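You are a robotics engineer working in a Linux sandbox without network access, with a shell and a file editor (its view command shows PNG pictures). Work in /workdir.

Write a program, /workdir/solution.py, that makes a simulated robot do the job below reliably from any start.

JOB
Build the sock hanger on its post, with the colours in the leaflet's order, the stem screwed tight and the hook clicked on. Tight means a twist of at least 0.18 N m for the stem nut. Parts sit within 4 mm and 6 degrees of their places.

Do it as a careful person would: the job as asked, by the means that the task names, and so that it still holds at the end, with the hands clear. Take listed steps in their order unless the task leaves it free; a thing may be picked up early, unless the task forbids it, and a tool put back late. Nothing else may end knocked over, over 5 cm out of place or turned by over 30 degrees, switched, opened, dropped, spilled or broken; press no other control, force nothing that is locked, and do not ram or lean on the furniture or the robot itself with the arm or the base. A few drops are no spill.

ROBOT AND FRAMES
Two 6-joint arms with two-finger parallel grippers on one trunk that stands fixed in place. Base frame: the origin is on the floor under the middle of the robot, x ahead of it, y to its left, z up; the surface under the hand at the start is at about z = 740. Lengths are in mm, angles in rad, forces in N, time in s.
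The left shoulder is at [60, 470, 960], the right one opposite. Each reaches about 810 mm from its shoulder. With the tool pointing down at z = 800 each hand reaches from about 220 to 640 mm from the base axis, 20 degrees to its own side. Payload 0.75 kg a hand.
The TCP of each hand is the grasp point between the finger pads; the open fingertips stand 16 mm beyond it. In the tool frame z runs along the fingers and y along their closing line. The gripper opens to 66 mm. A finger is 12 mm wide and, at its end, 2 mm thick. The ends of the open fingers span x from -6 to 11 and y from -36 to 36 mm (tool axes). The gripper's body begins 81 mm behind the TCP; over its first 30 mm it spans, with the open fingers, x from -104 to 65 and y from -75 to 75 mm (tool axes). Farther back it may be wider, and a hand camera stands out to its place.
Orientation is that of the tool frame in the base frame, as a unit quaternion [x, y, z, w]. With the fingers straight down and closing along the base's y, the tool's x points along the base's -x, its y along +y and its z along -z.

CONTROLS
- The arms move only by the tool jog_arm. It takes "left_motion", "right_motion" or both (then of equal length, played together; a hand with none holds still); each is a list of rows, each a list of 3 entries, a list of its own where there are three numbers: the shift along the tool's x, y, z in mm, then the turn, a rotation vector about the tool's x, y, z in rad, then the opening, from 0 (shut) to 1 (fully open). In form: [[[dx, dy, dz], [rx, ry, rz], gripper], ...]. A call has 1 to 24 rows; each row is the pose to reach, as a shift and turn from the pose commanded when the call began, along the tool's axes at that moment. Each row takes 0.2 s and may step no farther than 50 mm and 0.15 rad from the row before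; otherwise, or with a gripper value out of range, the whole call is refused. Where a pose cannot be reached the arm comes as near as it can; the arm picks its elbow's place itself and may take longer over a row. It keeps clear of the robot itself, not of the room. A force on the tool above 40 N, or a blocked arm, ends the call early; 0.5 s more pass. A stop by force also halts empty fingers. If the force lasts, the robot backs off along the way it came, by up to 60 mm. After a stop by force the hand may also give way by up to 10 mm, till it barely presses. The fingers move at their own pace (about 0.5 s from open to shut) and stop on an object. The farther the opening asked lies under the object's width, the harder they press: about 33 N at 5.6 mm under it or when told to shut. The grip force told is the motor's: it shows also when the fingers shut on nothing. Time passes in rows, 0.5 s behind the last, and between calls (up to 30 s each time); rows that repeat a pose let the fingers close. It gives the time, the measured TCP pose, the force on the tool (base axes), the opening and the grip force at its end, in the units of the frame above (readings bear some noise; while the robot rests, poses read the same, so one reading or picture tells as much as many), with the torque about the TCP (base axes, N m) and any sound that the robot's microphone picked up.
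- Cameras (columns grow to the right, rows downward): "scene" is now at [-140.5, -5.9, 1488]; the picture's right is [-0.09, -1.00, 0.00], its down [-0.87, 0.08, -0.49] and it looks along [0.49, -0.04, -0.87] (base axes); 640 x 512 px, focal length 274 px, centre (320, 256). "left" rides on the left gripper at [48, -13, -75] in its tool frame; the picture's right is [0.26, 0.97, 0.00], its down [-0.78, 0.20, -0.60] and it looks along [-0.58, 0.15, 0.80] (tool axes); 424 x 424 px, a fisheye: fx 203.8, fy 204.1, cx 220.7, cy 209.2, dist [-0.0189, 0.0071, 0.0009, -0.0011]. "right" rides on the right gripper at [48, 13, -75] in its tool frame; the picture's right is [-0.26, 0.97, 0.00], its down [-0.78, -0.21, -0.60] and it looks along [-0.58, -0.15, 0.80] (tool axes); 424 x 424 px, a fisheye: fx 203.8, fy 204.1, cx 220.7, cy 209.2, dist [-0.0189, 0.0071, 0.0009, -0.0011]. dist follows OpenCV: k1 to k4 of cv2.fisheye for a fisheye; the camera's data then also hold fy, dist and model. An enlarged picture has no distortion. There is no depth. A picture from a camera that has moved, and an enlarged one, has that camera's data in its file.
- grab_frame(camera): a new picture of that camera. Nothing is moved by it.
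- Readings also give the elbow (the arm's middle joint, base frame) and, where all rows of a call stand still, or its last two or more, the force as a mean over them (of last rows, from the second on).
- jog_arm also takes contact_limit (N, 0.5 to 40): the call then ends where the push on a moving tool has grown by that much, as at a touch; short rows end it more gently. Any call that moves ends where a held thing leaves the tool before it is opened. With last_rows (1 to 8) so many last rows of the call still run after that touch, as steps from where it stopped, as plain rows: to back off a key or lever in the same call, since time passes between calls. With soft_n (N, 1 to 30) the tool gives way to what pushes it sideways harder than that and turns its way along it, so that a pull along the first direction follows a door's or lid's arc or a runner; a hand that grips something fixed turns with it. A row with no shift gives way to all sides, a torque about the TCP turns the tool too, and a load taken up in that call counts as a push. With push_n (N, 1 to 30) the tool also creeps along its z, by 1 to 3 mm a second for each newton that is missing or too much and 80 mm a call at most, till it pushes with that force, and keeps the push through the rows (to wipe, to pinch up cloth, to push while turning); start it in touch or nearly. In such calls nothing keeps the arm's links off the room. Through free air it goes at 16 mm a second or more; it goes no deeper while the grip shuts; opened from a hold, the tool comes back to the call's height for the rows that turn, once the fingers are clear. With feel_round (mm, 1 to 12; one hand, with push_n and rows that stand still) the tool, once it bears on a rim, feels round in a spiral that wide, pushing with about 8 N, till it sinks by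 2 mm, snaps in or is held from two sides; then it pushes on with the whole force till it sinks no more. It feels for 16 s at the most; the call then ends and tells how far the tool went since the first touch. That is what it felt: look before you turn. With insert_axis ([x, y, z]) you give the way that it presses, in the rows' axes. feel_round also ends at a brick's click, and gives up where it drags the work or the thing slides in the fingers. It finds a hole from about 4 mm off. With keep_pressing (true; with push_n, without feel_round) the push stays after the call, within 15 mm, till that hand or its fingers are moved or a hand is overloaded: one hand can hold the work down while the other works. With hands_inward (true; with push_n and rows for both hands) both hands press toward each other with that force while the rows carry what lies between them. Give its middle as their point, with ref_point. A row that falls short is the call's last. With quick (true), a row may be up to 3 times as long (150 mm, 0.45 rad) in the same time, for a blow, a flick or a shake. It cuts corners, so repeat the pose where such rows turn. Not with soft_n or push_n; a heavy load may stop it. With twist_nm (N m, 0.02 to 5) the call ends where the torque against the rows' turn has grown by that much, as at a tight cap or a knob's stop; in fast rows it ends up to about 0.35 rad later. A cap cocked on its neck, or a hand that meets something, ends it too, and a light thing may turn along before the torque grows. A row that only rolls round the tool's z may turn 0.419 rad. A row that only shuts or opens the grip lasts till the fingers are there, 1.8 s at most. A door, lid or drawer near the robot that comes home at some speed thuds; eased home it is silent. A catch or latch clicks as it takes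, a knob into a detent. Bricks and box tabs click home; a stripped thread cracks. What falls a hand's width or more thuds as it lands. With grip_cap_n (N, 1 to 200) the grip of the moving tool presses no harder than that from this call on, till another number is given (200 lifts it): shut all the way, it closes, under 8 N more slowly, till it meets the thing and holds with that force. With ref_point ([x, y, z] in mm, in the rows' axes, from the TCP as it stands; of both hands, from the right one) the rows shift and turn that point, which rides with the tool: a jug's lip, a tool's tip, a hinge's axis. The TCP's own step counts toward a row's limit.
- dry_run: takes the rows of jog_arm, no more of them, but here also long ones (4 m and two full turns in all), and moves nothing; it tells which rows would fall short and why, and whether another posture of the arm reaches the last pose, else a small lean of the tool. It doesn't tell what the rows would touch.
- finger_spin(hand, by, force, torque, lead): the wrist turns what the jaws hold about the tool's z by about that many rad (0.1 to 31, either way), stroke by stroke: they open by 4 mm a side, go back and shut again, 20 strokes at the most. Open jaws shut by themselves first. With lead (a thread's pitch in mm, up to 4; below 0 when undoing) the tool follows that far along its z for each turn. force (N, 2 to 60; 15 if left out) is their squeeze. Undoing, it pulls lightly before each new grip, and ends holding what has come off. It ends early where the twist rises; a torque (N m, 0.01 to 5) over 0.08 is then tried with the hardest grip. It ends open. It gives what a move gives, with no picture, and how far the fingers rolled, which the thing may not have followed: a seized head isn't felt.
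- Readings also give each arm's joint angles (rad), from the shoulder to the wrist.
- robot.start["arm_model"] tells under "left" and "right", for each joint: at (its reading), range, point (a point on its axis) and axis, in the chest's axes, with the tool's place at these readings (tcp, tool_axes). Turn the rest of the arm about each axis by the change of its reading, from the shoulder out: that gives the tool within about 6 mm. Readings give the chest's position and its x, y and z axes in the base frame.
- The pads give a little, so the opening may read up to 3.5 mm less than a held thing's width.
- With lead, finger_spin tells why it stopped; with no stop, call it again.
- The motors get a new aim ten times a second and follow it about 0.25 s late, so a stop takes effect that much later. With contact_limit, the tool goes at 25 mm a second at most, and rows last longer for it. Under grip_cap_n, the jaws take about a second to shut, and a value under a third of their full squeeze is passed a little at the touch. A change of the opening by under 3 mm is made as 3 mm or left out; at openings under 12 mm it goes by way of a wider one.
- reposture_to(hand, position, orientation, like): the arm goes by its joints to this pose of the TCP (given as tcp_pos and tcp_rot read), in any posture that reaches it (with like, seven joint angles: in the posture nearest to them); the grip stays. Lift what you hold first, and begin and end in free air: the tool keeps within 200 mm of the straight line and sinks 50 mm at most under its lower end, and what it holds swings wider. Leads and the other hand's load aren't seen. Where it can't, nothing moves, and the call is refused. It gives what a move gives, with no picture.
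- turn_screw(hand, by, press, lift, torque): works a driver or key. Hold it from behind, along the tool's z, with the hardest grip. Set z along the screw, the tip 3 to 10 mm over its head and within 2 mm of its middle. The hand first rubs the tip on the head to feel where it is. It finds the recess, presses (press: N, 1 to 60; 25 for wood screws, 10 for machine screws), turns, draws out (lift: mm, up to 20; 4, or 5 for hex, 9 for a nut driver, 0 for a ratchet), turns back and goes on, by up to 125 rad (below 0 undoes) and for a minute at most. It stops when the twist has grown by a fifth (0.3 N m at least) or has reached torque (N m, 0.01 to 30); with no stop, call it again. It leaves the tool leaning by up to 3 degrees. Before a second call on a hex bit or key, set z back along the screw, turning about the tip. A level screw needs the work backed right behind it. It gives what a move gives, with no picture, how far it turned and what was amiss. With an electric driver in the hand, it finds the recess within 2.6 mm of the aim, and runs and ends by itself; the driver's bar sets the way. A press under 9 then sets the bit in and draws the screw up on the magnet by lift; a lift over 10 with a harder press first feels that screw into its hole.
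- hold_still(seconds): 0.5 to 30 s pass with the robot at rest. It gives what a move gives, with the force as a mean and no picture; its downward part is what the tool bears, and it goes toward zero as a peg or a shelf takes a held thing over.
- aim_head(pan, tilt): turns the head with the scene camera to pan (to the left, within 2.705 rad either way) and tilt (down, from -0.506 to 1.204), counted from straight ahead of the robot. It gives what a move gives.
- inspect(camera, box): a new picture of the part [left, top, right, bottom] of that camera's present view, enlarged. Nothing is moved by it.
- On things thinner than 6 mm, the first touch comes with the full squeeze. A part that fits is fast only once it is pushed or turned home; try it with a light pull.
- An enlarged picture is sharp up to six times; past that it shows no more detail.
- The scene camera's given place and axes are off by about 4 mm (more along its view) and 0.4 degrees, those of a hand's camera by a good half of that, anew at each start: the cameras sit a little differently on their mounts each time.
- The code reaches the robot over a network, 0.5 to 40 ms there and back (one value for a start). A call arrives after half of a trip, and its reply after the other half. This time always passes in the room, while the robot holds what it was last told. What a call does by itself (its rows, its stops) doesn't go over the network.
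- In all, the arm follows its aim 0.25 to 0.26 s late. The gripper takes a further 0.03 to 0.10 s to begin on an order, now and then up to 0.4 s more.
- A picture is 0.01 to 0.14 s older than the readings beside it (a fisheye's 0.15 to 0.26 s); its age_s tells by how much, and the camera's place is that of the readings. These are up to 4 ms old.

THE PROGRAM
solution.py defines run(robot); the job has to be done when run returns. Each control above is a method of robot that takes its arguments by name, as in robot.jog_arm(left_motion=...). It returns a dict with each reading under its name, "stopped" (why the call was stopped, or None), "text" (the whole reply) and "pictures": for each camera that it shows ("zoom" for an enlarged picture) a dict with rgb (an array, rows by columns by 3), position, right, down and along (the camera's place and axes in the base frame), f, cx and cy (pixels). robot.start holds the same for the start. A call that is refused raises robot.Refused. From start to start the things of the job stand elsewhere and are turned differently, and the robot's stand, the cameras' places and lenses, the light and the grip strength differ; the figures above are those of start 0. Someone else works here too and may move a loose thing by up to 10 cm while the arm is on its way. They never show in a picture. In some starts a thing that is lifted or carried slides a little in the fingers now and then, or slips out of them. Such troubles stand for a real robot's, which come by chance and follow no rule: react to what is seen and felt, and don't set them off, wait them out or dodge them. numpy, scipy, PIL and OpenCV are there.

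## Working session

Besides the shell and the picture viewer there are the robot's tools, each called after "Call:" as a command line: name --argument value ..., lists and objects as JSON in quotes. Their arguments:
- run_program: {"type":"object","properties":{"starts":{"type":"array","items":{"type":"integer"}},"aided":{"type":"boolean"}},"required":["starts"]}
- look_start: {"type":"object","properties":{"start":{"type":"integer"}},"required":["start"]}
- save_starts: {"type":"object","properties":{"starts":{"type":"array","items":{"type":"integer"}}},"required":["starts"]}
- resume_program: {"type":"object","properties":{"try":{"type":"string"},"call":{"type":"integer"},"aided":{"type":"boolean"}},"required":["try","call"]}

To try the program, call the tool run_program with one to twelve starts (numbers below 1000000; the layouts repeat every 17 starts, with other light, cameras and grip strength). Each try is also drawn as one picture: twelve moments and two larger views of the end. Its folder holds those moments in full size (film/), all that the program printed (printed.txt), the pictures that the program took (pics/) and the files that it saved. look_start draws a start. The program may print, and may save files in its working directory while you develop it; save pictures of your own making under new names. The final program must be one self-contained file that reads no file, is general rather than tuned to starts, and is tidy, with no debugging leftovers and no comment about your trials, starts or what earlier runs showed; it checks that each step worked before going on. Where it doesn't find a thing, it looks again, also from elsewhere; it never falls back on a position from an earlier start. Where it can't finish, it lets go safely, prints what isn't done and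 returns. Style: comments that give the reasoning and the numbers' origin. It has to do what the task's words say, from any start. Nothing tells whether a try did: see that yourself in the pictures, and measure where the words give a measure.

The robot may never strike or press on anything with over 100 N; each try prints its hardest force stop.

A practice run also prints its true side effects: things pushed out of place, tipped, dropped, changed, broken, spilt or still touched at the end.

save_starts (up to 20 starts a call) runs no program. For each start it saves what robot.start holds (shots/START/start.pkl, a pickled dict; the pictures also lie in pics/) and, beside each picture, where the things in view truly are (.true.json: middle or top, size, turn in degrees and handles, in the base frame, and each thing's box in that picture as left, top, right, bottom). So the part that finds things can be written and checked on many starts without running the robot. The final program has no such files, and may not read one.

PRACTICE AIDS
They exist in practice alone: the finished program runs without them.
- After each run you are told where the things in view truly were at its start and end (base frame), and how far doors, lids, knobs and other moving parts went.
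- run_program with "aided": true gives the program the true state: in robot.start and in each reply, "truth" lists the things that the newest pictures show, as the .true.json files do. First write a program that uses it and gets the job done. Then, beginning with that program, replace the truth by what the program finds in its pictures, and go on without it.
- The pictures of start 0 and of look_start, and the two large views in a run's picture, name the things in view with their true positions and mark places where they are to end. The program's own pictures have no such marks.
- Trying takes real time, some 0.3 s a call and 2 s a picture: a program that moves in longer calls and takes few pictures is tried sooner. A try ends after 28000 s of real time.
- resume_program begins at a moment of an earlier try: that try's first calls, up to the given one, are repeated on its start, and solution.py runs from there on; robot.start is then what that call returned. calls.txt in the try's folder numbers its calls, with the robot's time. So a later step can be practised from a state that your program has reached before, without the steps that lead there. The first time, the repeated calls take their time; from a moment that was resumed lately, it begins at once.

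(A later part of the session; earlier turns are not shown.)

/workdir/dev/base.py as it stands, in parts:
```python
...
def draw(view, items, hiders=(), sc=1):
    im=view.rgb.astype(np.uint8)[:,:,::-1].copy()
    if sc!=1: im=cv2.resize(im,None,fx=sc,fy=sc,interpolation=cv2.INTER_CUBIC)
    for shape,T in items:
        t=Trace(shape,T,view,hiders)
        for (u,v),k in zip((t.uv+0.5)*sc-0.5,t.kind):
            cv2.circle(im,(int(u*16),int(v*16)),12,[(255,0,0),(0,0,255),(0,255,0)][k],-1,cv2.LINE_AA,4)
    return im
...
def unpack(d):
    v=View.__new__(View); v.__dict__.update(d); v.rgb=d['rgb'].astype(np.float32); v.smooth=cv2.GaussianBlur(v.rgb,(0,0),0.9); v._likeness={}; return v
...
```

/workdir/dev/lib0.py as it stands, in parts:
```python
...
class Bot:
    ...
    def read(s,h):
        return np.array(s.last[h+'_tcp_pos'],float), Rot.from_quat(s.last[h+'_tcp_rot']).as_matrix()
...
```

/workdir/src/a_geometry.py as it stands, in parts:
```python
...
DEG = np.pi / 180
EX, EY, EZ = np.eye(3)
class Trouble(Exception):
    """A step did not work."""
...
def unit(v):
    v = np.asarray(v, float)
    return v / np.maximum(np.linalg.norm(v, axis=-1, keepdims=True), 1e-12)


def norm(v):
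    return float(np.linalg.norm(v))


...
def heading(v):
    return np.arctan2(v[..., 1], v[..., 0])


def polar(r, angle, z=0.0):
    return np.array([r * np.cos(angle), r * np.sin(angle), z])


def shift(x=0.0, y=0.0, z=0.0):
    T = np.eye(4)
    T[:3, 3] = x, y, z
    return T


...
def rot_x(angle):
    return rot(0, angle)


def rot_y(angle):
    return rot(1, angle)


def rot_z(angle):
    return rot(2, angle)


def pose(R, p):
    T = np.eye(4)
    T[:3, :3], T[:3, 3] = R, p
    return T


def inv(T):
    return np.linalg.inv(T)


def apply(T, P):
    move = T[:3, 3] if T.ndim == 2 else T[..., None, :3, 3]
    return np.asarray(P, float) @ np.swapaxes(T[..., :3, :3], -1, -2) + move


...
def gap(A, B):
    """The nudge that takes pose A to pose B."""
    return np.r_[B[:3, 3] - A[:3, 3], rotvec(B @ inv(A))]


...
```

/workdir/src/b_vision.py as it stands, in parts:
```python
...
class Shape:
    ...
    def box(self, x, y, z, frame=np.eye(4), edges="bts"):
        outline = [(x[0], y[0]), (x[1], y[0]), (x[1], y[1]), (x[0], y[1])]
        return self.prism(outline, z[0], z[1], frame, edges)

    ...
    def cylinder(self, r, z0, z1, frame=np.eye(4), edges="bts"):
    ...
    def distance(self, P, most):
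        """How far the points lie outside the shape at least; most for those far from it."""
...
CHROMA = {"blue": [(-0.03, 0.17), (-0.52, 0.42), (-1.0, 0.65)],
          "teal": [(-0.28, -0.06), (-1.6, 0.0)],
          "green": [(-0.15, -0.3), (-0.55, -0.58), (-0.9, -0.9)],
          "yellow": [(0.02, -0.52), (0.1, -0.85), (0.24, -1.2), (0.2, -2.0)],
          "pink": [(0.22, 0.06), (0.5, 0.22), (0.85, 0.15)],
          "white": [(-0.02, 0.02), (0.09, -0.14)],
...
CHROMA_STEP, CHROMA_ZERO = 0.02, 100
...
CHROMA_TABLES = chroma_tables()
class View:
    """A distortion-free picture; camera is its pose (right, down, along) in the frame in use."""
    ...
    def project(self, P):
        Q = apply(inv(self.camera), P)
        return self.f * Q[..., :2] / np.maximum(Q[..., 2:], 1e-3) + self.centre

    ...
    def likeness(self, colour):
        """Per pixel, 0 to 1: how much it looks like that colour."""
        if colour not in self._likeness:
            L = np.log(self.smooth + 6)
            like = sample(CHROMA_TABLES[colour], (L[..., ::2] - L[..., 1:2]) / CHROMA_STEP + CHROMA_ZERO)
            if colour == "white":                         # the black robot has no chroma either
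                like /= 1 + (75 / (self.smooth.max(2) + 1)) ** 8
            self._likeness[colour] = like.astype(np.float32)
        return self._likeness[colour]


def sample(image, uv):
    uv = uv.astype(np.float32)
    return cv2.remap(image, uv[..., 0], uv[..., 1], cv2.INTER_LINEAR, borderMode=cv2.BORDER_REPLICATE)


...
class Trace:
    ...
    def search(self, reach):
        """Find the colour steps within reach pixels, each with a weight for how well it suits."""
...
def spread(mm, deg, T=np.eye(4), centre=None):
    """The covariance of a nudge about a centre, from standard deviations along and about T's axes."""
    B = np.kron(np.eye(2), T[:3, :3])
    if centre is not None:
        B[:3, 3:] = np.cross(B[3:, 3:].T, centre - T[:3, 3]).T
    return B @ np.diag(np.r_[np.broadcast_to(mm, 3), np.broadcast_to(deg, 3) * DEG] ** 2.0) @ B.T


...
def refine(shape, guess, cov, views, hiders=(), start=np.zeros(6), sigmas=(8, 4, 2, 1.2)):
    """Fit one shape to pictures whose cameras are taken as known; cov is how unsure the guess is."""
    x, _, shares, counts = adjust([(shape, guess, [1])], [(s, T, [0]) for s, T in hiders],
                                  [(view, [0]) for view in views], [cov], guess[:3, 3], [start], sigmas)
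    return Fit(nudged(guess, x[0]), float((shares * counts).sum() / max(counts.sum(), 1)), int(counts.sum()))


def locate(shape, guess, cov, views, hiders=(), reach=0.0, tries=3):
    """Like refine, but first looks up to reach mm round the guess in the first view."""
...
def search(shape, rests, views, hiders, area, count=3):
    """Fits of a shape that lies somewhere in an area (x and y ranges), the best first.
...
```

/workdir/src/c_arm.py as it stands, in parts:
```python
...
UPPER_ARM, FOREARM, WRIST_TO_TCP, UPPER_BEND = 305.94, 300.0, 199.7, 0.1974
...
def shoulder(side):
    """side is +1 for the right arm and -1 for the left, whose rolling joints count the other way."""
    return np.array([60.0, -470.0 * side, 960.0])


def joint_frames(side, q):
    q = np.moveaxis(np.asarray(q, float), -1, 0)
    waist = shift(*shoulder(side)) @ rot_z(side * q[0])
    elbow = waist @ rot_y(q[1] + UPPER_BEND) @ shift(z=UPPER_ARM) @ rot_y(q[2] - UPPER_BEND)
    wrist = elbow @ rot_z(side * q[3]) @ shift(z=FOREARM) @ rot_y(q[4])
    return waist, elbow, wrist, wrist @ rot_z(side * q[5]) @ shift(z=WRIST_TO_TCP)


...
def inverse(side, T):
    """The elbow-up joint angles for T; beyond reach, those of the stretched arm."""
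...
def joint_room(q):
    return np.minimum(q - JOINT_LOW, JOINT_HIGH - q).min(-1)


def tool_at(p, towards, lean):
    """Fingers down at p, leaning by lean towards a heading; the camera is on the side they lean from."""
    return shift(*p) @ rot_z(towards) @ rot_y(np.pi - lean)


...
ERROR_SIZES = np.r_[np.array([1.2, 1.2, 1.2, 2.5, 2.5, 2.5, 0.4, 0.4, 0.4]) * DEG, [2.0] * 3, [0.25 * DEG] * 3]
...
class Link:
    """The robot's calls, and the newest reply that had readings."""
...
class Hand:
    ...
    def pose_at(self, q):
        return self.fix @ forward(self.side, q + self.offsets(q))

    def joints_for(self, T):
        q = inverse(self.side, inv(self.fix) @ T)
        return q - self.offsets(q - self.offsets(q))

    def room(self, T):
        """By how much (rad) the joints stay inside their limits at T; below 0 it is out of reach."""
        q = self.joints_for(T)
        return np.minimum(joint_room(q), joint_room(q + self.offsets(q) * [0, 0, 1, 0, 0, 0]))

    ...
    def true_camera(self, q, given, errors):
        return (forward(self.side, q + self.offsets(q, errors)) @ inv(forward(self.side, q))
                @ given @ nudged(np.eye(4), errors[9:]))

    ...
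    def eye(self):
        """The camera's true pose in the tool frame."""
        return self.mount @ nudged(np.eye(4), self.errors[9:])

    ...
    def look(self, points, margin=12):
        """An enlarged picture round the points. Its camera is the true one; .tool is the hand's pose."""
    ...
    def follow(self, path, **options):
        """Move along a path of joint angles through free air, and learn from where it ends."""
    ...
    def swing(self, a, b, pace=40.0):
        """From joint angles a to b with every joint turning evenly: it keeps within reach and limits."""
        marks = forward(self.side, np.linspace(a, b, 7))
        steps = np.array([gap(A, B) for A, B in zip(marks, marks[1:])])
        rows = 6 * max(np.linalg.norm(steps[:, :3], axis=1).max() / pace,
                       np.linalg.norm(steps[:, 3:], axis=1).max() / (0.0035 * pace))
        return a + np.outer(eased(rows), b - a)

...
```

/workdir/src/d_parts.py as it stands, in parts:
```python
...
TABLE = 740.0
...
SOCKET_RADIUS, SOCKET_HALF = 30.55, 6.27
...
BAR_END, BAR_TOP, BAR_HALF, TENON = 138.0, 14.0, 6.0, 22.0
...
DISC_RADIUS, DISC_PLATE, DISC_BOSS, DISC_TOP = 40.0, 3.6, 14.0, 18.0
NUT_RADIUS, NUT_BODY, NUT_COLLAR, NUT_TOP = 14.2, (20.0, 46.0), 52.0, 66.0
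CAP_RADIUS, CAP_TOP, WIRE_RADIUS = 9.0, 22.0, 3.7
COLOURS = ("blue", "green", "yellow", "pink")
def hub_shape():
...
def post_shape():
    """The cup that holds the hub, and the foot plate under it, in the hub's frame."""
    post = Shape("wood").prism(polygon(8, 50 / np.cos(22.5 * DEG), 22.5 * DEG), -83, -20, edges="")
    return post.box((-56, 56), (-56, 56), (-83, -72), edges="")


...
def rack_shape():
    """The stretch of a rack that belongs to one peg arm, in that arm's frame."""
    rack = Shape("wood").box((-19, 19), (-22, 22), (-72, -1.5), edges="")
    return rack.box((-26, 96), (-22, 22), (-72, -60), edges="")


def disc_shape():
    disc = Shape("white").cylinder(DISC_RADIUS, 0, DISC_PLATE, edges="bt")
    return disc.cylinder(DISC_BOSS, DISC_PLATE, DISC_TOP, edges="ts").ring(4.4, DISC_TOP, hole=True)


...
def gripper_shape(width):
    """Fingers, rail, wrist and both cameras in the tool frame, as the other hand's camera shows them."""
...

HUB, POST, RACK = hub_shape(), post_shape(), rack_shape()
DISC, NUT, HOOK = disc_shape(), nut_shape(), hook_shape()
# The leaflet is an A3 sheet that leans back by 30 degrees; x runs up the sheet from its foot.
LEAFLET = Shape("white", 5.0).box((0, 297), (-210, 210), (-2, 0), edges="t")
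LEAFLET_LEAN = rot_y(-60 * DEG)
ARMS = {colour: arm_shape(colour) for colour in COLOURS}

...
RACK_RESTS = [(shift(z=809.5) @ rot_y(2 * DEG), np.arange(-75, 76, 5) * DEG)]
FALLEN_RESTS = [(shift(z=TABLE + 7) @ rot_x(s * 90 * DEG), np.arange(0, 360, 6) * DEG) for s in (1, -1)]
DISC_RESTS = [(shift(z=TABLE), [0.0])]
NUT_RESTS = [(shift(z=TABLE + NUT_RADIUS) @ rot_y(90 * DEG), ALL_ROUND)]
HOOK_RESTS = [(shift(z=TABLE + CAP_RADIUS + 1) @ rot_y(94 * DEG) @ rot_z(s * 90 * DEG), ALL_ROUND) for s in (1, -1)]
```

```bash
cd /workdir && python3 - <<'E'
p='/workdir/src/b_vision.py'
s=open(p).read()
s=s.replace("""            like = sample(CHROMA_TABLES[colour], (L[..., ::2] - L[..., 1:2]) / CHROMA_STEP + CHROMA_ZERO)
            if colour == "white":                         # the black robot has no chroma either
                like /= 1 + (75 / (self.smooth.max(2) + 1)) ** 8
""","""            table = CHROMA_TABLES["wood" if colour == "red wood" else colour]
            like = sample(table, (L[..., ::2] - L[..., 1:2]) / CHROMA_STEP + CHROMA_ZERO)
            if colour == "white":                         # the black robot has no chroma either
                like /= 1 + (75 / (self.smooth.max(2) + 1)) ** 8
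            if colour == "red wood" and like.max() > 0.5:  # its ln R/B is 0.23 above the table's
                red = L[..., 0] - L[..., 2]
                like *= np.clip((red - np.median(red[like > 0.5]) - 0.06) / 0.12, 0, 1)
""",1)
open(p,'w').write(s)
p='/workdir/src/d_parts.py'
s=open(p).read()
s=s.replace('''def disc_shape():''','''def board_shape():
    """The small board with two upright pins that lies about on the table."""
    board = Shape("red wood").box((-35, 35), (-75, 75), (0, 8), edges="t")
    board.painted = 1
    for y in (-40, 40):
        board.cylinder(4, 8, 23, shift(y=y), "")
    return board


def disc_shape():''',1)
s=s.replace("HUB, POST, RACK = hub_shape(), post_shape(), rack_shape()","HUB, POST, RACK, BOARD = hub_shape(), post_shape(), rack_shape(), board_shape()")
s=s.replace('''LEAFLET = Shape("white", 5.0).box((0, 297), (-210, 210), (-2, 0), edges="t")
LEAFLET_LEAN = rot_y(-60 * DEG)
''','''LEAFLET = Shape("white", 5.0).box((0, 300), (-212, 212), (-2, 0), edges="t")
LEAFLET_LEAN = rot_y(-60 * DEG)
# The table's top, and the black platform on which the arms stand.
FURNITURE = Shape("wood").box((-500, 1200), (-900, 900), (500, TABLE), edges="")
FURNITURE.box((-500, 175), (-900, 900), (TABLE, 835), edges="")
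FOREARM_SHAPE = Shape("white").box((-45, 45), (-45, 45), (-40, FOREARM), edges="")
''')
s=s.replace('''DISC_RESTS =''','''BOARD_RESTS = [(shift(z=TABLE), np.arange(0, 180, 6) * DEG)]
DISC_RESTS =''',1)
open(p,'w').write(s)
E
cat > src/e_world.py <<'E'


# ---------------------------------------------------------------------------
# The things in the room, and ways between them
# ---------------------------------------------------------------------------

class Thing:
    def __init__(self, name, shape, T=None, rests=(), grasps=None):
        self.name, self.shape, self.rests, self.grasps = name, shape, rests, grasps
        self.T = T                            # where it stands; None in a hand or while lost
        self.held = None                      # its pose in the tool frame, while a hand has it
        self.mounted = False


def clearance(P, pad, obstacles, most=30.0):
    """For each set of points in P, how far it stays from the obstacles beyond each point's pad."""
    flat, pad = P.reshape(-1, 3), np.broadcast_to(pad, P.shape[:-1]).ravel()
    far, reach = np.full(len(flat), float(most)), most + pad.max()
    columns = flat.T.copy()
    for shape, T in obstacles:
        corners = apply(T, shape.corners)
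        low, high = corners.min(0) - reach, corners.max(0) + reach
        near = np.nonzero(columns[2] < high[2])[0]
        for k in range(3):
            near = near[(columns[k, near] > low[k]) & (columns[k, near] < high[k])]
        if len(near):
            far[near] = np.minimum(far[near], shape.distance(apply(inv(T), flat[near]), reach) - pad[near])
    return far.reshape(P.shape[:-1]).min(-1)


def gripper_clearance(tools, width, obstacles):
    """The farther a point is from the TCP, the less surely it is placed: its pad is 4 % of that."""
    skin = gripper_shape(round(width)).skin
    return clearance(apply(tools, skin), 0.04 * np.linalg.norm(skin, axis=1), obstacles)


def hand_clearance(hand, tools, width, obstacles, load=None):
    """The clearance of gripper, forearm and a load (shape, pose in the tool frame) at these poses."""
    elbows = joint_frames(hand.side, inverse(hand.side, tools))[1]
    least = np.minimum(gripper_clearance(tools, width, obstacles),
                       clearance(apply(elbows, np.outer(np.arange(0, FOREARM, 40), EZ)), 50, obstacles))
    if load is not None:
        least = np.minimum(least, clearance(apply(tools @ load[1], load[0].skin), 0, obstacles))
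    return least


def arm_bodies(hand, T, width):
    """The hand's gripper and forearm as obstacles, with the tool at T."""
    return [(gripper_shape(round(width)), T), (FOREARM_SHAPE, joint_frames(hand.side, inverse(hand.side, T))[1])]


def raised(hand, T, height):
    """T lifted, and drawn in towards the shoulder as far as it takes to keep it in reach."""
    T = shift(z=height) @ T
    w = T[:3, 3] - WRIST_TO_TCP * T[:3, 2] - shoulder(hand.side)
    most = np.sqrt(max(598 ** 2 - w[2] ** 2, 0))
    return shift(*-polar(max(0.0, norm(w[:2]) - most) * min(1, height / 30), heading(w))) @ T


class World:
    def __init__(self, robot):
        self.link = Link(robot)
        self.hands = [Hand(self.link, "left"), Hand(self.link, "right")]
        self.things = [Thing("furniture", FURNITURE, np.eye(4))]

    def add(self, *description, **more):
        self.things.append(Thing(*description, **more))
        return self.things[-1]

    def other(self, hand):
        return self.hands[hand is self.hands[0]]

    def standing(self, *but):
        return [(thing.shape, thing.T) for thing in self.things if thing.T is not None and thing not in but]

    def bodies(self, hand):
        """A hand with its load, as it is now."""
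        load = [(hand.load.shape, hand.at @ hand.load.held)] if hand.load else []
        return arm_bodies(hand, hand.at, hand.width) + load

    def route(self, hand, target, margin=14.0):
        """Joint angles to target: up, across and down, as low as keeps the margin. None if blocked."""
        obstacles = self.standing() + self.bodies(self.other(hand))
        load = hand.load and (hand.load.shape, hand.load.held)
        width = max(hand.width, hand.opening)
        ends = np.array([hand.at, target])
        at_ends = np.minimum(hand_clearance(hand, ends, width, obstacles, load), margin) - 1.5

        def free(path):
            """Near either end it needs no more clearance than that end has."""
            fine = np.vstack([path, (path[1:] + path[:-1]) / 2])
            tools = hand.pose_at(fine)
            away = np.linalg.norm(tools[:, None, :3, 3] - ends[:, :3, 3], axis=2)
            need = np.minimum((at_ends + 0.15 * np.maximum(away - 30, 0)).min(1), margin)
            return (hand_clearance(hand, tools, width, obstacles, load) >= need).all()

        rises = []
        for T, q in zip(ends, (hand.joints, hand.joints_for(target))):
            rises.append([q[None]])
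            for height in (30, 60, 90, 120, 160, 210):
                step = hand.joints_for(raised(hand, T, height))
                rise = np.vstack([rises[-1][-1], step])
                if (joint_room(step) < min(joint_room(q), 0) - 0.03 or np.abs(step - rise[-2]).max() > 0.7
                        or not free(rise[-2:])):
                    break
                rises[-1].append(rise)
        for up, down in sorted(itertools.product(*rises), key=lambda pair: len(pair[0]) + len(pair[1])):
            across = np.vstack([up[-1], hand.swing(up[-1], down[-1])])
            if free(across):
                return np.vstack([up[1:], across[1:], down[-2::-1]])
        return None

    def go(self, hand, target):
        """Move a hand through free air. Where the way is blocked, it goes by the parking places."""
        target = hand.pose_at(hand.joints_for(target)) if hand.room(target) >= 0 else target
        hand.fix = np.eye(4)
        path = self.route(hand, target)
        for blocker in (self.other(hand), hand):
            if path is None:
                self.park(blocker)
                path = self.route(hand, target)
        if path is None:
            raise Trouble(f"no free way for the {hand.name} hand")
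        hand.follow(path)

    def park(self, hand):
        """Beside the work and above everything, where the hand hides nothing from the head."""
        hand.fix = np.eye(4)
        target = tool_at([330, -480 * hand.side, 1000], 0, 0)
        if norm(gap(hand.at, target)[:3]) > 20:
            path = self.route(hand, target)
            path = self.route(hand, target, 3.0) if path is None else path
            if path is None:
                raise Trouble(f"the {hand.name} hand is hemmed in")
            hand.follow(path)
E
sed -i '/target = hand.pose_at(hand.joints_for(target)) if hand.room/d' src/e_world.py
cat > src/f_survey.py <<'E'


# ---------------------------------------------------------------------------
# Finding the things from the head, reading the leaflet, calibrating the arms
# ---------------------------------------------------------------------------

WORK_AREA = ((200, 860), (-640, 640))     # the part of the table that the hands can reach
FOUND = 0.5                               # true fits score 0.6 to 0.8, false ones under 0.45


def head_views(world):
    """The head's whole picture, and enlarged ones that cover the work area."""
    for hand in world.hands:
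        world.park(hand)
    whole = View(world.link.robot.grab_frame(camera="scene")["pictures"]["scene"])
    boxes = [list(itertools.product((240, 800), (y - 240, y + 240), (TABLE, 830))) for y in (-350, 0, 350)]
    return whole, [world.link.enlarge("scene", whole.project(box), 0, 85) for box in boxes]


def distinct(fits, least=FOUND):
    """The good fits, without those that are the same thing again."""
    kept = []
    for fit in fits:
        if fit.score > least and all(norm(gap(fit.T, other.T)[:3]) > 100 for other in kept):
            kept.append(fit)
    return kept


def find_leaflet(world, whole, hub):
    """The leaflet is the big white sheet behind the hub. Returns its pose and a close picture."""
    sheet = np.array(list(itertools.product(np.arange(-30, 330, 24), np.arange(-240, 241, 24), [0])))
    on = (np.abs(sheet[:, 0] - 150) < 150) & (np.abs(sheet[:, 1]) < 212)
    feet = np.array(list(itertools.product(np.arange(170, 500, 8), np.arange(-300, 301, 8), [0])))
    feet = feet + [*hub[:2, 3], TABLE]
    white = sample(whole.likeness("white"), whole.project(feet[:, None] + apply(LEAFLET_LEAN, sheet)))
    T = shift(*feet[np.argmax(white[:, on].mean(1) - white[:, ~on].mean(1))]) @ LEAFLET_LEAN
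    view = world.link.enlarge("scene", whole.project(apply(T, LEAFLET.corners)), 10, 85)
    fit = refine(LEAFLET, T, spread([10, 10, 4], [1, 2, 6]), [view], sigmas=(16, 8, 4, 2, 1.2))
    if fit.score < FOUND:
        raise Trouble("the leaflet is not in sight")
    return fit.T, view


def read_leaflet(view, T):
    """The colours in the order of the steps, each with the heading of its two sockets.

    Steps 2 to 5 each show their part in the panel's corner; the view from above shows the star,
    its top being the side away from the robot. The places are in mm on the sheet.
    """
    def colours(patches):
        tints = []
        for patch in patches:
            L = np.log(sample(view.rgb, view.project(apply(T, patch))[None])[0] + 6)
            chroma = L[:, ::2] - L[:, 1:2]
            tint = chroma - np.median(chroma, 0)          # against the paper round the print
            tints.append(unit(np.linalg.norm(tint, axis=1) @ tint))
        match = np.array(tints) @ unit([CHROMA[colour][1] for colour in COLOURS]).T
        order = max(itertools.permutations(range(4)), key=lambda order: match[range(4), order].sum())
        if match[range(4), order].min() < 0.6:
            raise Trouble("the leaflet's colours cannot be made out")
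        return [COLOURS[k] for k in order]

    square = np.array(list(itertools.product(np.arange(-7, 7.1, 0.7), np.arange(-9, 9.1, 0.7), [0])))
    steps = colours([square + place for place in ((260, 9, 0), (260, -92, 0), (260, -193, 0), (173, 111, 0))])
    ray = np.array(list(itertools.product(np.r_[-33:-13, 14:34], np.arange(-4.5, 4.6, 0.5), [0])))
    star = colours([apply(shift(44, -101) @ rot_z(k * 45 * DEG), ray) for k in range(4)])
    return [(colour, star.index(colour) * 45 * DEG) for colour in steps]


def fit_errors(hands, sightings, hub):
    """The arms' errors and the hub's place that make all sightings of the hub agree."""
    def errors(x, hand):
        return x[3:].reshape(2, -1)[hands.index(hand)] * ERROR_SIZES

    def hub_at(x):
        return shift(*x[:2]) @ hub @ rot_z(x[2] * DEG)

    def misses(x):
        # A sighting is good to about 0.4 mm and 0.2 degrees.
        return np.concatenate([x[3:], x[:3] / 20] + [
            gap(hub_at(x), hand.true_camera(q, given, errors(x, hand)) @ seen) / np.repeat([0.4, 0.2 * DEG], 3)
            for hand, q, given, seen in sightings])

    start = np.concatenate([np.zeros(3)] + [hand.errors / ERROR_SIZES for hand in hands])
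    x = least_squares(misses, start, loss="soft_l1").x
    for hand in hands:
        hand.errors = errors(x, hand)
    return hub_at(x)


def calibrate(world, hub):
    """Each hand looks at the hub from several sides. Returns the hub's pose as both agree on it."""
    sightings = []
    for hand in world.hands:
        towards, count = heading(hub[:3, 3] - shoulder(hand.side)), 0
        for turn, lean, back, up, roll in ((0, 20, 90, 85, 0), (45, 30, 60, 80, 0), (-45, 30, 60, 80, 0),
                                           (0, 35, 50, 75, 0), (0, 5, 130, 70, 0), (25, 15, 180, 95, 0),
                                           (-20, 20, 110, 90, 0), (0, 10, 170, 110, 0)):
            way = towards + turn * DEG * hand.side
            T = tool_at(hub[:3, 3] - polar(back, way, -up), way, lean * DEG) @ rot_z(roll * DEG)
            if count == 5 or hand.room(T) < 0.05:
                continue
            world.go(hand, T)
            view = hand.look(apply(hub, HUB.corners), 12 if count else 35)
            hiders = [(gripper_shape(round(hand.width)), view.tool)]
            fit = locate(HUB, hub, spread(15, 5), [view], hiders, 15 if count else 45, 2 if count else 5)
            if fit.score > FOUND:
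                count += 1
                sightings.append((hand, view.joints, view.given, inv(view.camera) @ fit.T))
                hub = fit_errors(world.hands, sightings, hub)
        if count < 3:
            raise Trouble(f"the {hand.name} hand's camera does not find the hub")
        world.park(hand)
    return hub
E
cat > dev/t3.py <<'E'
exec(open('/workdir/dev/base.py').read())
H={1:(480,0),2:(430,-100),3:(530,-50),4:(480,50),5:(530,50),6:(480,0),7:(480,50),8:(530,0),9:(480,-50)}
ims=[]
for s in H:
    L=load('012_start%d'%s); V=[unpack(e['view']) for e in L]
    class W: 
        class link:
            enlarge=lambda *a:V[4]
    hub=shift(*H[s],823)
    T,v=find_leaflet(W,V[0],hub); print(s,T[:3,3],[(c,a/DEG) for c,a in read_leaflet(v,T)])
    hid=[(HUB,hub),(POST,hub)]
    for c in COLOURS:
        for f in distinct(search(ARMS[c],RACK_RESTS,V[1:4],[],WORK_AREA,3)): hid+=[(ARMS[c],f.T),(RACK,f.T)]
    F=search(BOARD,BOARD_RESTS,V[1:4],hid,WORK_AREA,2); print('   ',len(hid),['%.2f %s'%(f.score,f.T[:3,3]) for f in F])
    ims.append(draw(V[1],[(BOARD,F[0].T)]))
sheet(ims,3,sc=.7)
E
python3 dev/t3.py
```

```text
1 [689.34  -3.73 735.2 ] [('blue', 90.0), ('green', 135.0), ('yellow', 0.0), ('pink', 45.0)]
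    18 ['0.74 [ 556.83 -302.97  739.16]', '0.74 [ 556.86 -303.02  739.12]']
2 [657.48 -74.01 742.44] [('blue', 90.0), ('green', 135.0), ('yellow', 0.0), ('pink', 45.0)]
    18 ['0.72 [ 501.85 -321.36  739.92]', '0.72 [ 501.75 -321.23  740.06]']
3 [728.94  13.2  745.34] [('blue', 90.0), ('green', 135.0), ('yellow', 0.0), ('pink', 45.0)]
    18 ['0.76 [ 685.76 -319.28  740.19]', '0.76 [ 685.75 -319.27  740.2 ]']
4 [681.74  11.41 742.  ] [('blue', 90.0), ('green', 135.0), ('yellow', 0.0), ('pink', 45.0)]
    18 ['0.76 [ 562.28 -256.54  739.42]', '0.76 [ 562.28 -256.56  739.42]']
5 [784.87 -65.6  751.37] [('blue', 90.0), ('green', 135.0), ('yellow', 0.0), ('pink', 45.0)]
    18 ['0.74 [ 616.52 -261.66  740.29]', '0.74 [ 616.45 -261.63  740.36]']
6 [721.74  25.5  736.63] [('blue', 90.0), ('green', 135.0), ('yellow', 0.0), ('pink', 45.0)]
    18 ['0.75 [ 644.66 -326.12  739.79]', '0.44 [ 623.77 -294.9   740.53]']
7 [730.57 -83.81 742.8 ] [('blue', 90.0), ('green', 135.0), ('yellow', 0.0), ('pink', 45.0)]
    18 ['0.70 [ 584.34 -231.97  738.38]', '0.70 [ 584.23 -231.94  738.5 ]']
8 [772.29 -91.05 743.29] [('blue', 90.0), ('green', 135.0), ('yellow', 0.0), ('pink', 45.0)]
    18 ['0.76 [ 610.35 -310.76  739.86]', '0.76 [ 610.37 -310.76  739.85]']
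9 [732.09  -5.7  749.41] [('blue', 90.0), ('green', 135.0), ('yellow', 0.0), ('pink', 45.0)]
    18 ['0.78 [ 578.55 -356.65  740.52]', '0.78 [ 578.5  -356.63  740.56]']
```

```bash
cd /workdir && cat > src/g_grasps.py <<'E'


# ---------------------------------------------------------------------------
# Choosing grasps
# ---------------------------------------------------------------------------

APPROACH = 55.0               # from here the hand looks at a thing, then goes straight to it
PICK_GAP, RELEASE_GAP = 18.0, 8.0     # by how much the fingers are wider than the thing


class Grasp:
    """The tool's pose in a thing's frame, the thing's width there, and what speaks against it."""

    def __init__(self, T, width, cost, mounts):
        self.T, self.width, self.cost = T, width, cost
        self.mounts = mounts                  # whether the thing may be pushed home by it


def pinches(shape, point, closing, approach, width, leans, spins=(0,), depths=(10,), cost=0.0, mounts=True):
    """Grasps across a point: leaning about the closing line, spun about z, the camera to either side.

    depth is how far beyond the TCP the point lies between the fingers; their tips are at 16.
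    """
    grasps = []
    for lean, spin, depth, flip in itertools.product(leans, spins, depths, (1, -1)):
        axes = np.c_[np.cross(closing, approach), closing, approach] * [flip, flip, 1]
        T = rot_z(spin * DEG) @ pose(axes, point) @ rot_y(flip * lean * DEG) @ shift(-2.5, 0, -depth)
        grasps.append(Grasp(T, width, cost + 0.05 * (depth - min(depths)), mounts))
    free = gripper_clearance(stack(grasps), width + RELEASE_GAP, [(shape, np.eye(4))]) > 1.5
    return [grasp for grasp, ok in zip(grasps, free) if ok]


def stack(grasps):
    return np.array([grasp.T for grasp in grasps])


def arm_grasps():
    """Over the tenon, where a push does not tip the bar; farther out or flat, only to pass it on."""
    bar, grasps = ARMS["blue"], []
    for x, cost in ((3, 0.0), (10, 0.4)):
        grasps += pinches(bar, (x, 0, 9), EY, -EZ, 12, range(-50, 51, 5), cost=cost)
    for x, cost in ((96, 0.0), (130, 0.3)):
        grasps += pinches(bar, (x, 0, 7), EY, -EZ, 12, range(-60, 61, 15), cost=cost, mounts=False)
    for x, way in itertools.product((40, 96), (EY, -EY)):
        grasps += pinches(bar, (x, 0, 7), EZ, way, 14, range(-30, 31, 15), depths=(13,), cost=1, mounts=False)
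    return grasps


def lying_grasps(shape, z, width, depths):
    """Across a round part; those that come from its upper end can stand it upright."""
    spins = range(0, 360, 15)
    return (pinches(shape, (0, 0, z), EY, -EZ, width, range(35, 71, 5), spins, depths)
            + pinches(shape, (0, 0, z), EY, -EZ, width, range(75, 136, 15), spins, depths, mounts=False))


ARM_GRASPS = arm_grasps()
DISC_GRASPS = pinches(DISC, (0, 0, 12.5), EY, -EZ, 2 * DISC_BOSS, range(0, 46, 5), range(0, 360, 15))
NUT_GRASPS = lying_grasps(NUT, 33, 2 * NUT_RADIUS, (7, 11))
HOOK_GRASPS = lying_grasps(HOOK, 12, 2 * CAP_RADIUS, (11, 13))


def strain(hand, stages):
    """The cost of going through these stages (first axis) of tool poses; infinite if it can't."""
    q = hand.joints_for(stages)
    room = hand.room(stages).min(0)
    smooth = np.abs(np.diff(q, axis=0, prepend=q[:1])).max((0, -1)) < 0.9
    # A nearly straight elbow or wrist has to turn far for a small correction.
    cost = 4 * np.maximum(0.25 - room, 0) + np.maximum(0.6 - q[..., 4].min(0), 0)
    return np.where((room > 0.02) & smooth, cost, np.inf)


def crowding(hand, costs, stages, widths, obstacles):
    """Adds to the finite costs what nearness to obstacles at these stages costs."""
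    costs = costs.copy()
    for width in np.unique(widths):
        which = np.isfinite(costs) & (widths == width)
        if which.any():
            least = np.min([hand_clearance(hand, tools[which], width, obstacles) for tools in stages], 0)
            costs[which] += np.where(least > 0.3, 0.3 * np.maximum(3 - least, 0) + 0.01 * (30 - least), np.inf)
    return costs


def pick_costs(hand, T, grasps, obstacles):
    """For each grasp, the cost of taking a thing at T and lifting it."""
    tools = T @ stack(grasps)
    stages = np.array([tools @ shift(z=-APPROACH), tools, shift(z=30) @ tools])
    costs = strain(hand, stages) + [grasp.cost for grasp in grasps]
    return crowding(hand, costs, stages[:2], np.array([grasp.width + PICK_GAP for grasp in grasps]), obstacles)


class Seat:
    """Where a part belongs. Each way is a list of the part's poses on its way in, the last one home."""

    def __init__(self, T, ways, references):
        self.T, self.ways = T, T @ np.array(ways)
        self.references = references          # the things that show the cameras where the seat is

    def costs(self, hand, grasps, obstacles):
        """By way and grasp, the cost of mounting the part and drawing the hand back."""
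        tools = np.swapaxes(self.ways, 0, 1)[:, :, None] @ stack(grasps)
        stages = np.concatenate([tools, tools[-1:] @ shift(z=-25)])
        costs = strain(hand, stages) + [grasp.cost if grasp.mounts else np.inf for grasp in grasps]
        # Of the many ways of a round part, only each grasp's best few are worth a closer look.
        costs[costs > np.sort(costs, 0)[min(3, len(costs) - 1)]] = np.inf
        widths = np.broadcast_to([grasp.width + RELEASE_GAP for grasp in grasps], costs.shape)
        return crowding(hand, costs, stages[-2:], widths, obstacles)


HANDOVER_GAP = 16.0           # the least that the two grippers stay apart


def plan_handover(giver, gives, give_costs, taker, takes, take_costs, obstacles):
    """The cheapest way from one hand's grasps to the other's: (cost, give, take, the thing's pose)."""
    best = [np.argsort(costs)[:min(40, np.isfinite(costs).sum())] for costs in (give_costs, take_costs)]
    if not len(best[0]) or not len(best[1]):
        return None
    gives, takes = [gives[k] for k in best[0]], [takes[k] for k in best[1]]
    offered, taken = stack(gives), stack(takes)
    apart = np.array([np.min([gripper_clearance(tools, takes[0].width + PICK_GAP, [(gripper_shape(24), T)])
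                              for tools in (taken, taken @ shift(z=-APPROACH))], 0) for T in offered])
    pairs = np.add.outer(give_costs[best[0]], take_costs[best[1]])
    pairs += np.where(apart > HANDOVER_GAP, 0.05 * (30 - apart), np.inf)
    # The meeting is in front of the robot and above the hanger, with the thing as upright as may be.
    choices = list(itertools.product((290, 350), (-80, 0, 80), range(0, 360, 15), (0, 25, -25), (0, 45, -45, 90, -90)))
    x, y, yaw, pitch, roll = np.array(choices, float).T
    meetings = rot_z(yaw * DEG) @ rot_y(pitch * DEG) @ rot_x(roll * DEG)
    meetings[:, :3, 3] = np.c_[x, y, 0 * x + 985] - meetings[:, :3, :3] @ offered[:, :3, 3].mean(0) / 2
    ease = [np.array([strain(hand, meetings @ np.array([T, T @ shift(z=-APPROACH)])[:, None]) for T in tools])
            for hand, tools in ((giver, offered), (taker, taken))]
    total = pairs[..., None] + ease[0][:, None] + ease[1] + (np.abs(pitch) + np.abs(roll)) / 60
    for k in np.argsort(total, None)[:60]:
        i, j, m = np.unravel_index(k, total.shape)
        if not np.isfinite(total[i, j, m]):
            break
        tools = meetings[m] @ offered[i], meetings[m] @ taken[j]
        if all(hand_clearance(hand, T[None], 30, obstacles + arm_bodies(mate, U, 24))[0] > HANDOVER_GAP - 2
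               for hand, T, mate, U in ((giver, tools[0], taker, tools[1]), (taker, tools[1], giver, tools[0]))):
            return total[i, j, m], gives[i], takes[j], meetings[m]
    return None


TILT, BIAS = 8 * DEG, 2.5


def cornered(side, x, y, z, tilt=TILT):
    """A peg arm's pose in its seat's frame, tipped so that its tenon's inner corner on one side is lowest.

    That corner lies x and y inside the socket's corner, and z above the hub's top.
    """
    place = shift(x - SOCKET_HALF, side * (SOCKET_HALF - y), z)
    return place @ rot_y(-tilt) @ rot_x(-side * tilt) @ shift(BAR_HALF, -side * BAR_HALF, TENON)


def arm_seat(hub, angle):
    ways = [[cornered(side, BIAS, BIAS, 20), cornered(side, -4, -4, -5), shift(z=TENON - 5), np.eye(4)]
            for side in (1, -1)]
    return Seat(hub.T @ rot_z(angle) @ shift(SOCKET_RADIUS), ways, [hub])


def stud_seat(hub, level, rise, references):
    """A seat on the hub's axis, where the part may be turned any way."""
    ways = [[rot_z(spin) @ shift(z=rise), rot_z(spin)] for spin in np.arange(0, 360, 15) * DEG]
    return Seat(hub.T @ shift(z=level), ways, references)
E
cat > dev/fake.py <<'E'
exec(open('/workdir/dev/base.py').read())
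class FakeRobot:
    class Refused(Exception): pass
    def __init__(s,n): s.start=pickle.load(open('/workdir/shots/%d/start.pkl'%n,'rb'))
def layout(n):
    W=World(FakeRobot(n)); things=[]
    for f in glob.glob('/workdir/shots/%d/pics/*.true.json'%n):
        for t in json.load(open(f))['things']:
            if not any(t['name']==u['name'] and t['centre']==u['centre'] for u in things): things.append(t)
    W.arms=[]
    for t in things:
        x,y,z=t['centre']; a=t['yaw']*DEG; n_=t['name']
        if 'peg arm' in n_:
            c=n_.split()[0]; T=shift(x,y,0)@rot_z(a)@shift(-66)@RACK_RESTS[0][0]
            W.arms.append(W.add(c,ARMS[c],T,grasps=ARM_GRASPS)); W.add('rack',RACK,T@rot_y(-2*DEG))
        elif 'hub' in n_: W.hub=W.add('hub',HUB,shift(x,y,823)); W.add('post',POST,W.hub.T); W.add('leaflet',LEAFLET,shift(x+215,y,740)@LEAFLET_LEAN)
        elif 'disc' in n_: W.disc=W.add('disc',DISC,shift(x,y,740),DISC_RESTS,DISC_GRASPS)
        elif 'nut' in n_: W.nut=W.add('nut',NUT,shift(x,y)@rot_z(a+np.pi)@shift(-33)@NUT_RESTS[0][0],NUT_RESTS,NUT_GRASPS)
        elif 'hook' in n_: W.hook=W.add('hook',HOOK,shift(x,y,z-747)@rot_z(a-np.pi/2)@shift(-45)@HOOK_RESTS[0][0],HOOK_RESTS,HOOK_GRASPS)
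        elif 'board' in n_: W.add('board',BOARD,shift(x,y,740)@rot_z(a+np.pi/2))
    return W
def gname(g): 
    z=g.T[:3,2]; p=apply(g.T,[2.5,0,10]); return 'x%.0f/%+.0f%s'%(p[0],np.arctan2(z[0],-z[2])/DEG,'t' if g.T[0,0]<0 else 'o')
E
cat > dev/t4.py <<'E'
exec(open('/workdir/dev/fake.py').read())
print(len(ARM_GRASPS),len(DISC_GRASPS),len(NUT_GRASPS),len(HOOK_GRASPS))
for n in eval(sys.argv[1]):
    W=layout(n); out='%2d'%n; t=time.time()
    for c,a in [('blue', 90.0), ('green', 135.0), ('yellow', 0.0), ('pink', 45.0)]:
        arms=[x for x in W.arms if x.name==c]; seats=[arm_seat(W.hub,(a+k)*DEG) for k in (0,180)]; P={}
        mount={(s,h):seats[s].costs(h,ARM_GRASPS,W.standing()).min(0) for s in (0,1) for h in W.hands}
        for i,arm in enumerate(arms):
            for h in W.hands:
                pc=pick_costs(h,arm.T,ARM_GRASPS,W.standing(arm))
                for s in (0,1):
                    d=pc+mount[s,h]; k=d.argmin(); L=P.setdefault((i,s),[(np.inf,'none')])
                    if np.isfinite(d[k]): L.append((d[k],h.name[0]+gname(ARM_GRASPS[k])))
                    else:
                        o=W.other(h); r=plan_handover(h,ARM_GRASPS,pc,o,ARM_GRASPS,mount[s,o],W.standing(arm))
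                        if r: L.append((r[0]+2,h.name[0]+gname(r[1])+'>'+gname(r[2])))
        best=min(([min(P[0,s]),min(P[1,1-s])] for s in (0,1)),key=lambda b:b[0][0]+b[1][0])
        out+=' | '+' '.join('%.1f %s'%b for b in best)
        for arm,s in zip(arms,seats): arm.T=s.T
    print(out,'%.0fs'%(time.time()-t))
E
python3 dev/t4.py 'range(17)'
```

```text
144 96 1248 1118
 0 | 0.9 lx3/-5t 0.9 rx3/-5t | 1.7 rx3/-5t 1.1 lx3/-10o | 2.6 lx10/+15o 0.9 rx3/-5t | 1.9 rx3/-10o 1.7 lx3/-5t 1s
 1 | 1.1 lx3/-15t 1.1 rx3/-15t | 3.8 rx96/-30t>x10/+30t 1.5 lx3/-20o | 3.9 lx10/+30t 1.2 rx3/-40t | 1.8 rx3/-20o 3.6 lx96/-30t>x10/+30t 5s
 2 | 1.1 lx3/-45o 0.8 rx3/+0t | 0.9 rx3/-5t 1.2 lx3/-35o | 3.0 lx130/-30t>x3/-10o 0.9 rx3/-5t | 1.1 rx3/+0t 2.6 rx10/+10o 8s
 3 | 1.8 lx3/-45o 1.2 rx3/-20t | inf none inf none | 4.0 lx96/-30t>x10/+30t 1.1 rx3/-15t | 2.1 rx3/-20o 3.9 lx130/+0t>x10/+30t 5s
 4 | 0.8 lx3/+0t 1.2 rx3/-40t | 3.7 rx96/-30t>x10/+25t 1.0 lx3/-10o | 2.4 lx10/+15o 1.6 rx3/-40t | 2.0 rx3/-40t 2.1 lx3/+5t 4s
 5 | 1.2 lx3/-40t 1.8 rx3/-45o | inf none 3.6 lx10/+25t | 1.1 lx3/-15t 4.2 rx96/-30t>x10/+30t | inf none inf none 4s
 6 | 1.1 lx3/-15t 1.1 rx3/-15t | 3.8 rx96/-30t>x10/+30t 1.6 lx3/-20o | 4.1 lx10/+30t 1.2 rx3/-40t | 3.9 rx10/+25t inf none 3s
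 7 | 0.8 lx3/+0t 1.2 rx3/-40t | 3.7 rx96/-30t>x10/+25t 1.0 lx3/-10o | 2.4 lx10/+20t 1.6 rx3/-40t | 2.0 rx3/-40t 2.1 lx3/+5t 3s
 8 | 1.3 lx3/-40t 1.4 rx3/-40t | inf none inf none | inf none 1.3 rx3/-40t | inf none inf none 2s
 9 | 1.1 lx3/-45o 0.8 rx3/+0t | 2.1 rx3/+5t 1.3 lx3/-30o | 1.5 lx3/-45o 2.2 rx10/+25t | 1.0 rx3/-10o 3.5 lx96/-30t>x10/+25t 3s
10 | 0.9 lx3/-5t 0.9 rx3/-5t | 1.7 rx3/-5t 1.0 lx3/-10o | 2.6 lx10/+15o 0.9 rx3/-5t | 1.9 rx3/-10o 1.7 lx3/-5t 1s
11 | 0.8 lx3/+0t 1.1 rx3/-45o | 3.7 rx130/-30t>x10/+20t 1.5 lx3/-10o | 2.7 lx10/+15o 1.6 rx3/-40t | 2.0 rx3/-40t 2.1 lx3/+5t 3s
12 | 0.8 lx3/+0t 1.1 rx3/-45o | 3.8 rx96/-30t>x3/+0o 1.5 lx3/+5t | 1.4 lx3/+5t 1.2 rx3/-40t | 1.6 rx3/-20o 0.9 lx3/-5t 4s
13 | 0.8 lx3/+0t 1.1 rx3/-45o | 3.7 rx96/-30t>x10/+25t 1.0 lx3/-10o | 2.1 lx10/+25t 1.5 rx3/-45o | 3.9 rx96/-30t>x10/+15o inf none 3s
14 | 1.4 lx3/-30t 0.8 rx3/+0t | 2.1 rx3/+5t 1.7 lx3/-30o | 1.9 lx3/-30t 2.3 rx10/+20o | 2.2 rx10/+20t inf none 3s
15 | 1.8 lx3/-40t 1.2 rx3/-20t | inf none inf none | 4.0 lx96/-30t>x10/+30t 1.1 rx3/-15t | 3.7 rx10/+25t inf none 4s
16 | 1.4 lx3/-30t 0.8 rx3/+0t | 2.1 rx3/+5t 2.5 lx3/-35t | 1.9 lx3/-30t 2.1 rx10/+25t | 1.0 rx3/-10o 3.9 lx130/+0t>x10/+25t 3s
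```

```bash
cd /workdir && sed -i 's/for x, cost in ((3, 0.0), (10, 0.4)):/for x, cost in ((3, 0.0), (10, 0.3), (17, 0.7), (25, 1.2)):/' src/g_grasps.py && python3 dev/t4.py 'range(17)'
```

```text
225 96 1248 1118
 0 | 0.9 lx3/-5t 0.9 rx3/-5t | 1.7 rx3/-5t 1.1 lx3/-10o | 2.4 lx10/+15o 0.9 rx3/-5t | 1.9 rx3/-10o 1.7 lx3/-5t 3s
 1 | 1.1 lx3/-15t 1.1 rx3/-15t | 3.5 rx96/-30t>x17/+30t 1.5 lx3/-20o | 3.7 lx17/+35t 1.2 rx3/-40t | 1.8 rx3/-20o 3.3 lx96/-30t>x17/+30t 8s
 2 | 1.1 lx3/-45o 0.8 rx3/+0t | 0.9 rx3/-5t 1.2 lx3/-35o | 3.0 lx96/-30t>x17/+20o 0.9 rx3/-5t | 1.1 rx3/+0t 2.4 rx10/+10o 10s
 3 | 1.8 lx3/-45o 1.2 rx3/-20t | inf none inf none | 3.6 lx96/-30t>x17/+35t 1.1 rx3/-15t | 2.1 rx3/-20o 3.6 lx130/+0t>x17/+35t 7s
 4 | 0.8 lx3/+0t 1.2 rx3/-40t | 3.3 rx96/-30t>x17/+30t 1.0 lx3/-10o | 2.2 lx10/+15o 1.6 rx3/-40t | 2.0 rx3/-40t 2.1 lx3/+5t 6s
 5 | 1.2 lx3/-40t 1.8 rx3/-45o | inf none 3.4 lx10/+25t | 1.1 lx3/-15t 3.8 rx96/-30t>x17/+35t | inf none inf none 7s
 6 | 1.1 lx3/-15t 1.1 rx3/-15t | 3.5 rx96/-30t>x17/+30t 1.6 lx3/-20o | 3.9 lx10/+30t 1.2 rx3/-40t | 3.7 rx10/+25t inf none 6s
 7 | 0.8 lx3/+0t 1.2 rx3/-40t | 3.3 rx96/-30t>x17/+30t 1.0 lx3/-10o | 2.2 lx10/+20t 1.6 rx3/-40t | 2.0 rx3/-40t 2.1 lx3/+5t 6s
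 8 | 1.3 lx3/-40t 1.4 rx3/-40t | 4.5 rx96/-15t>x17/+40t 1.5 lx3/-30o | inf none 1.3 rx3/-40t | 5.5 rx25/+45t inf none 4s
 9 | 1.1 lx3/-45o 0.8 rx3/+0t | 2.1 rx3/+5t 1.3 lx3/-30o | 1.5 lx3/-45o 2.0 rx10/+25t | 1.0 rx3/-10o 3.1 lx96/-30t>x17/+30t 5s
10 | 0.9 lx3/-5t 0.9 rx3/-5t | 1.7 rx3/-5t 1.0 lx3/-10o | 2.4 lx10/+15o 0.9 rx3/-5t | 1.9 rx3/-10o 1.7 lx3/-5t 2s
11 | 0.8 lx3/+0t 1.1 rx3/-45o | 3.3 rx96/-30t>x17/+30t 1.5 lx3/-10o | 0.9 lx3/-5t 3.2 rx96/-30t>x17/+30t | 2.0 rx3/-40t 2.1 lx3/+5t 5s
12 | 0.8 lx3/+0t 1.1 rx3/-45o | 3.5 rx96/-30t>x17/+30t 1.7 lx3/-5o | 1.4 lx3/+5t 1.2 rx3/-40t | 1.6 rx3/-20o 0.9 lx3/-5t 6s
13 | 0.8 lx3/+0t 1.1 rx3/-45o | 3.3 rx96/-30t>x17/+30t 1.0 lx3/-10o | 1.9 lx10/+25t 1.5 rx3/-45o | 1.3 rx3/-30o 3.7 lx25/+10t 6s
14 | 1.4 lx3/-30t 0.8 rx3/+0t | 2.1 rx3/+5t 1.7 lx3/-30o | 1.9 lx3/-30t 2.1 rx10/+20o | 2.0 rx10/+20t inf none 6s
15 | 1.8 lx3/-40t 1.2 rx3/-20t | inf none inf none | 3.6 lx96/-30t>x17/+35t 1.1 rx3/-15t | 3.5 rx10/+25t inf none 7s
16 | 1.4 lx3/-30t 0.8 rx3/+0t | 2.1 rx3/+5t 2.5 lx3/-35t | 1.9 lx3/-30t 1.9 rx10/+25t | 1.0 rx3/-10o 3.5 lx130/+0t>x17/+30t 7s
```

```bash
cd /workdir && cat > dev/t5.py <<'E'
exec(open('/workdir/dev/fake.py').read())
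def rng(ok):
    d={}
    for g,o in zip(ARM_GRASPS,ok):
        if o:
            n=gname(g); d.setdefault(n.split('/')[0]+n[-1],[]).append(int(n.split('/')[1][:-1]))
    return ' '.join('%s[%d..%d]'%(k,min(v),max(v)) for k,v in d.items())
for n in eval(sys.argv[1]):
    W=layout(n); print(n,W.hub.T[:2,3])
    for c,a in [('blue', 90.0), ('green', 135.0), ('yellow', 0.0), ('pink', 45.0)]:
        arms=[x for x in W.arms if x.name==c]; seats=[arm_seat(W.hub,(a+k)*DEG) for k in (0,180)]
        if c in sys.argv[2]:
          for s in (0,1):
            for h in W.hands:
                k=np.isfinite(seats[s].costs(h,ARM_GRASPS,[]).min(0)); ok=np.isfinite(seats[s].costs(h,ARM_GRASPS,W.standing()).min(0))
                if k.any(): print('  ',c,a+180*s,h.name,'kin',rng(k&np.array([gname(g).startswith('x17') for g in ARM_GRASPS])),'| ok',rng(ok))
          for arm in arms:
            for h in W.hands:
                ok=np.isfinite(pick_costs(h,arm.T,ARM_GRASPS,W.standing(arm)))
                if ok.any(): print('   pick',h.name,rng(ok&np.array([gname(g).startswith(('x3/','x96')) for g in ARM_GRASPS])))
        for arm,s in zip(arms,seats): arm.T=s.T
E
python3 dev/t5.py 5,3,6 green,pink
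```

```text
5 [530.  50.]
   green 135.0 left kin x17o[-35..-10] | ok x3o[-40..-15] x10o[-35..-10] x17o[-35..-10] x25o[-35..-10]
   green 315.0 left kin x17t[25..40] | ok x10t[25..30] x17t[25..40] x25t[30..40]
   pick right x3t[-40..50] x3o[-45..40] x96t[-30..45] x96o[-30..45]
   pick left x3t[-40..50] x3o[0..50] x96t[-30..30] x96o[15..30]
   pink 45.0 right kin x17t[50..50] | ok 
   pink 225.0 right kin x17o[-45..-30] | ok x3o[-45..-35] x10o[-45..-30] x10t[-45..-45] x17o[-45..-30] x25o[-40..-25]
   pick right x3t[-40..50] x3o[-45..40] x96t[-30..45] x96o[-30..45]
   pick left x3t[-40..20] x96t[-30..15]
3 [530. -50.]
   green 135.0 left kin x17o[-45..-30] | ok x3o[-45..-35] x10o[-45..-30] x10t[-45..-45] x17o[-45..-30] x25o[-40..-25]
   green 315.0 left kin x17t[50..50] | ok 
   pick right x3t[-40..50] x3o[-45..50] x96t[-15..45] x96o[-15..45]
   pick left x3t[-40..50] x3o[-45..50] x96t[-30..45] x96o[-30..45]
   pink 45.0 right kin x17t[25..40] | ok x10t[25..30] x17t[25..40] x25t[30..40]
   pink 225.0 right kin x17o[-35..-10] | ok x3o[-40..-15] x10o[-35..-10] x17o[-35..-10] x25o[-35..-10]
   pick right x3t[-40..50] x3o[-25..50] x96t[-30..45] x96o[0..45]
   pick left x3t[-40..50] x3o[-45..50] x96t[-15..45] x96o[-15..45]
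6 [480.   0.]
   green 135.0 left kin x17o[-35..-10] | ok x3o[-40..-15] x10o[-35..-10] x17o[-35..-10] x25o[-35..-10]
   green 315.0 left kin x17t[25..40] | ok x10t[25..30] x17t[25..40] x25t[30..40]
   pick right x3t[-40..50] x3o[-45..40] x96t[-30..45] x96o[-30..45]
   pick left x3t[-40..50] x3o[-45..45] x96t[-30..45] x96o[-30..45]
   pink 45.0 right kin x17t[25..40] | ok x10t[25..30] x17t[25..40] x25t[30..40]
   pink 225.0 right kin x17o[-35..-10] | ok x3o[-40..-15] x10o[-35..-10] x17o[-35..-10] x25o[-35..-10]
   pick right x3t[-40..45] x3o[0..20] x96t[-30..45] x96o[15..45]
   pick left x3t[-30..50] x3o[-45..40] x96t[-15..45] x96o[-15..45]
```

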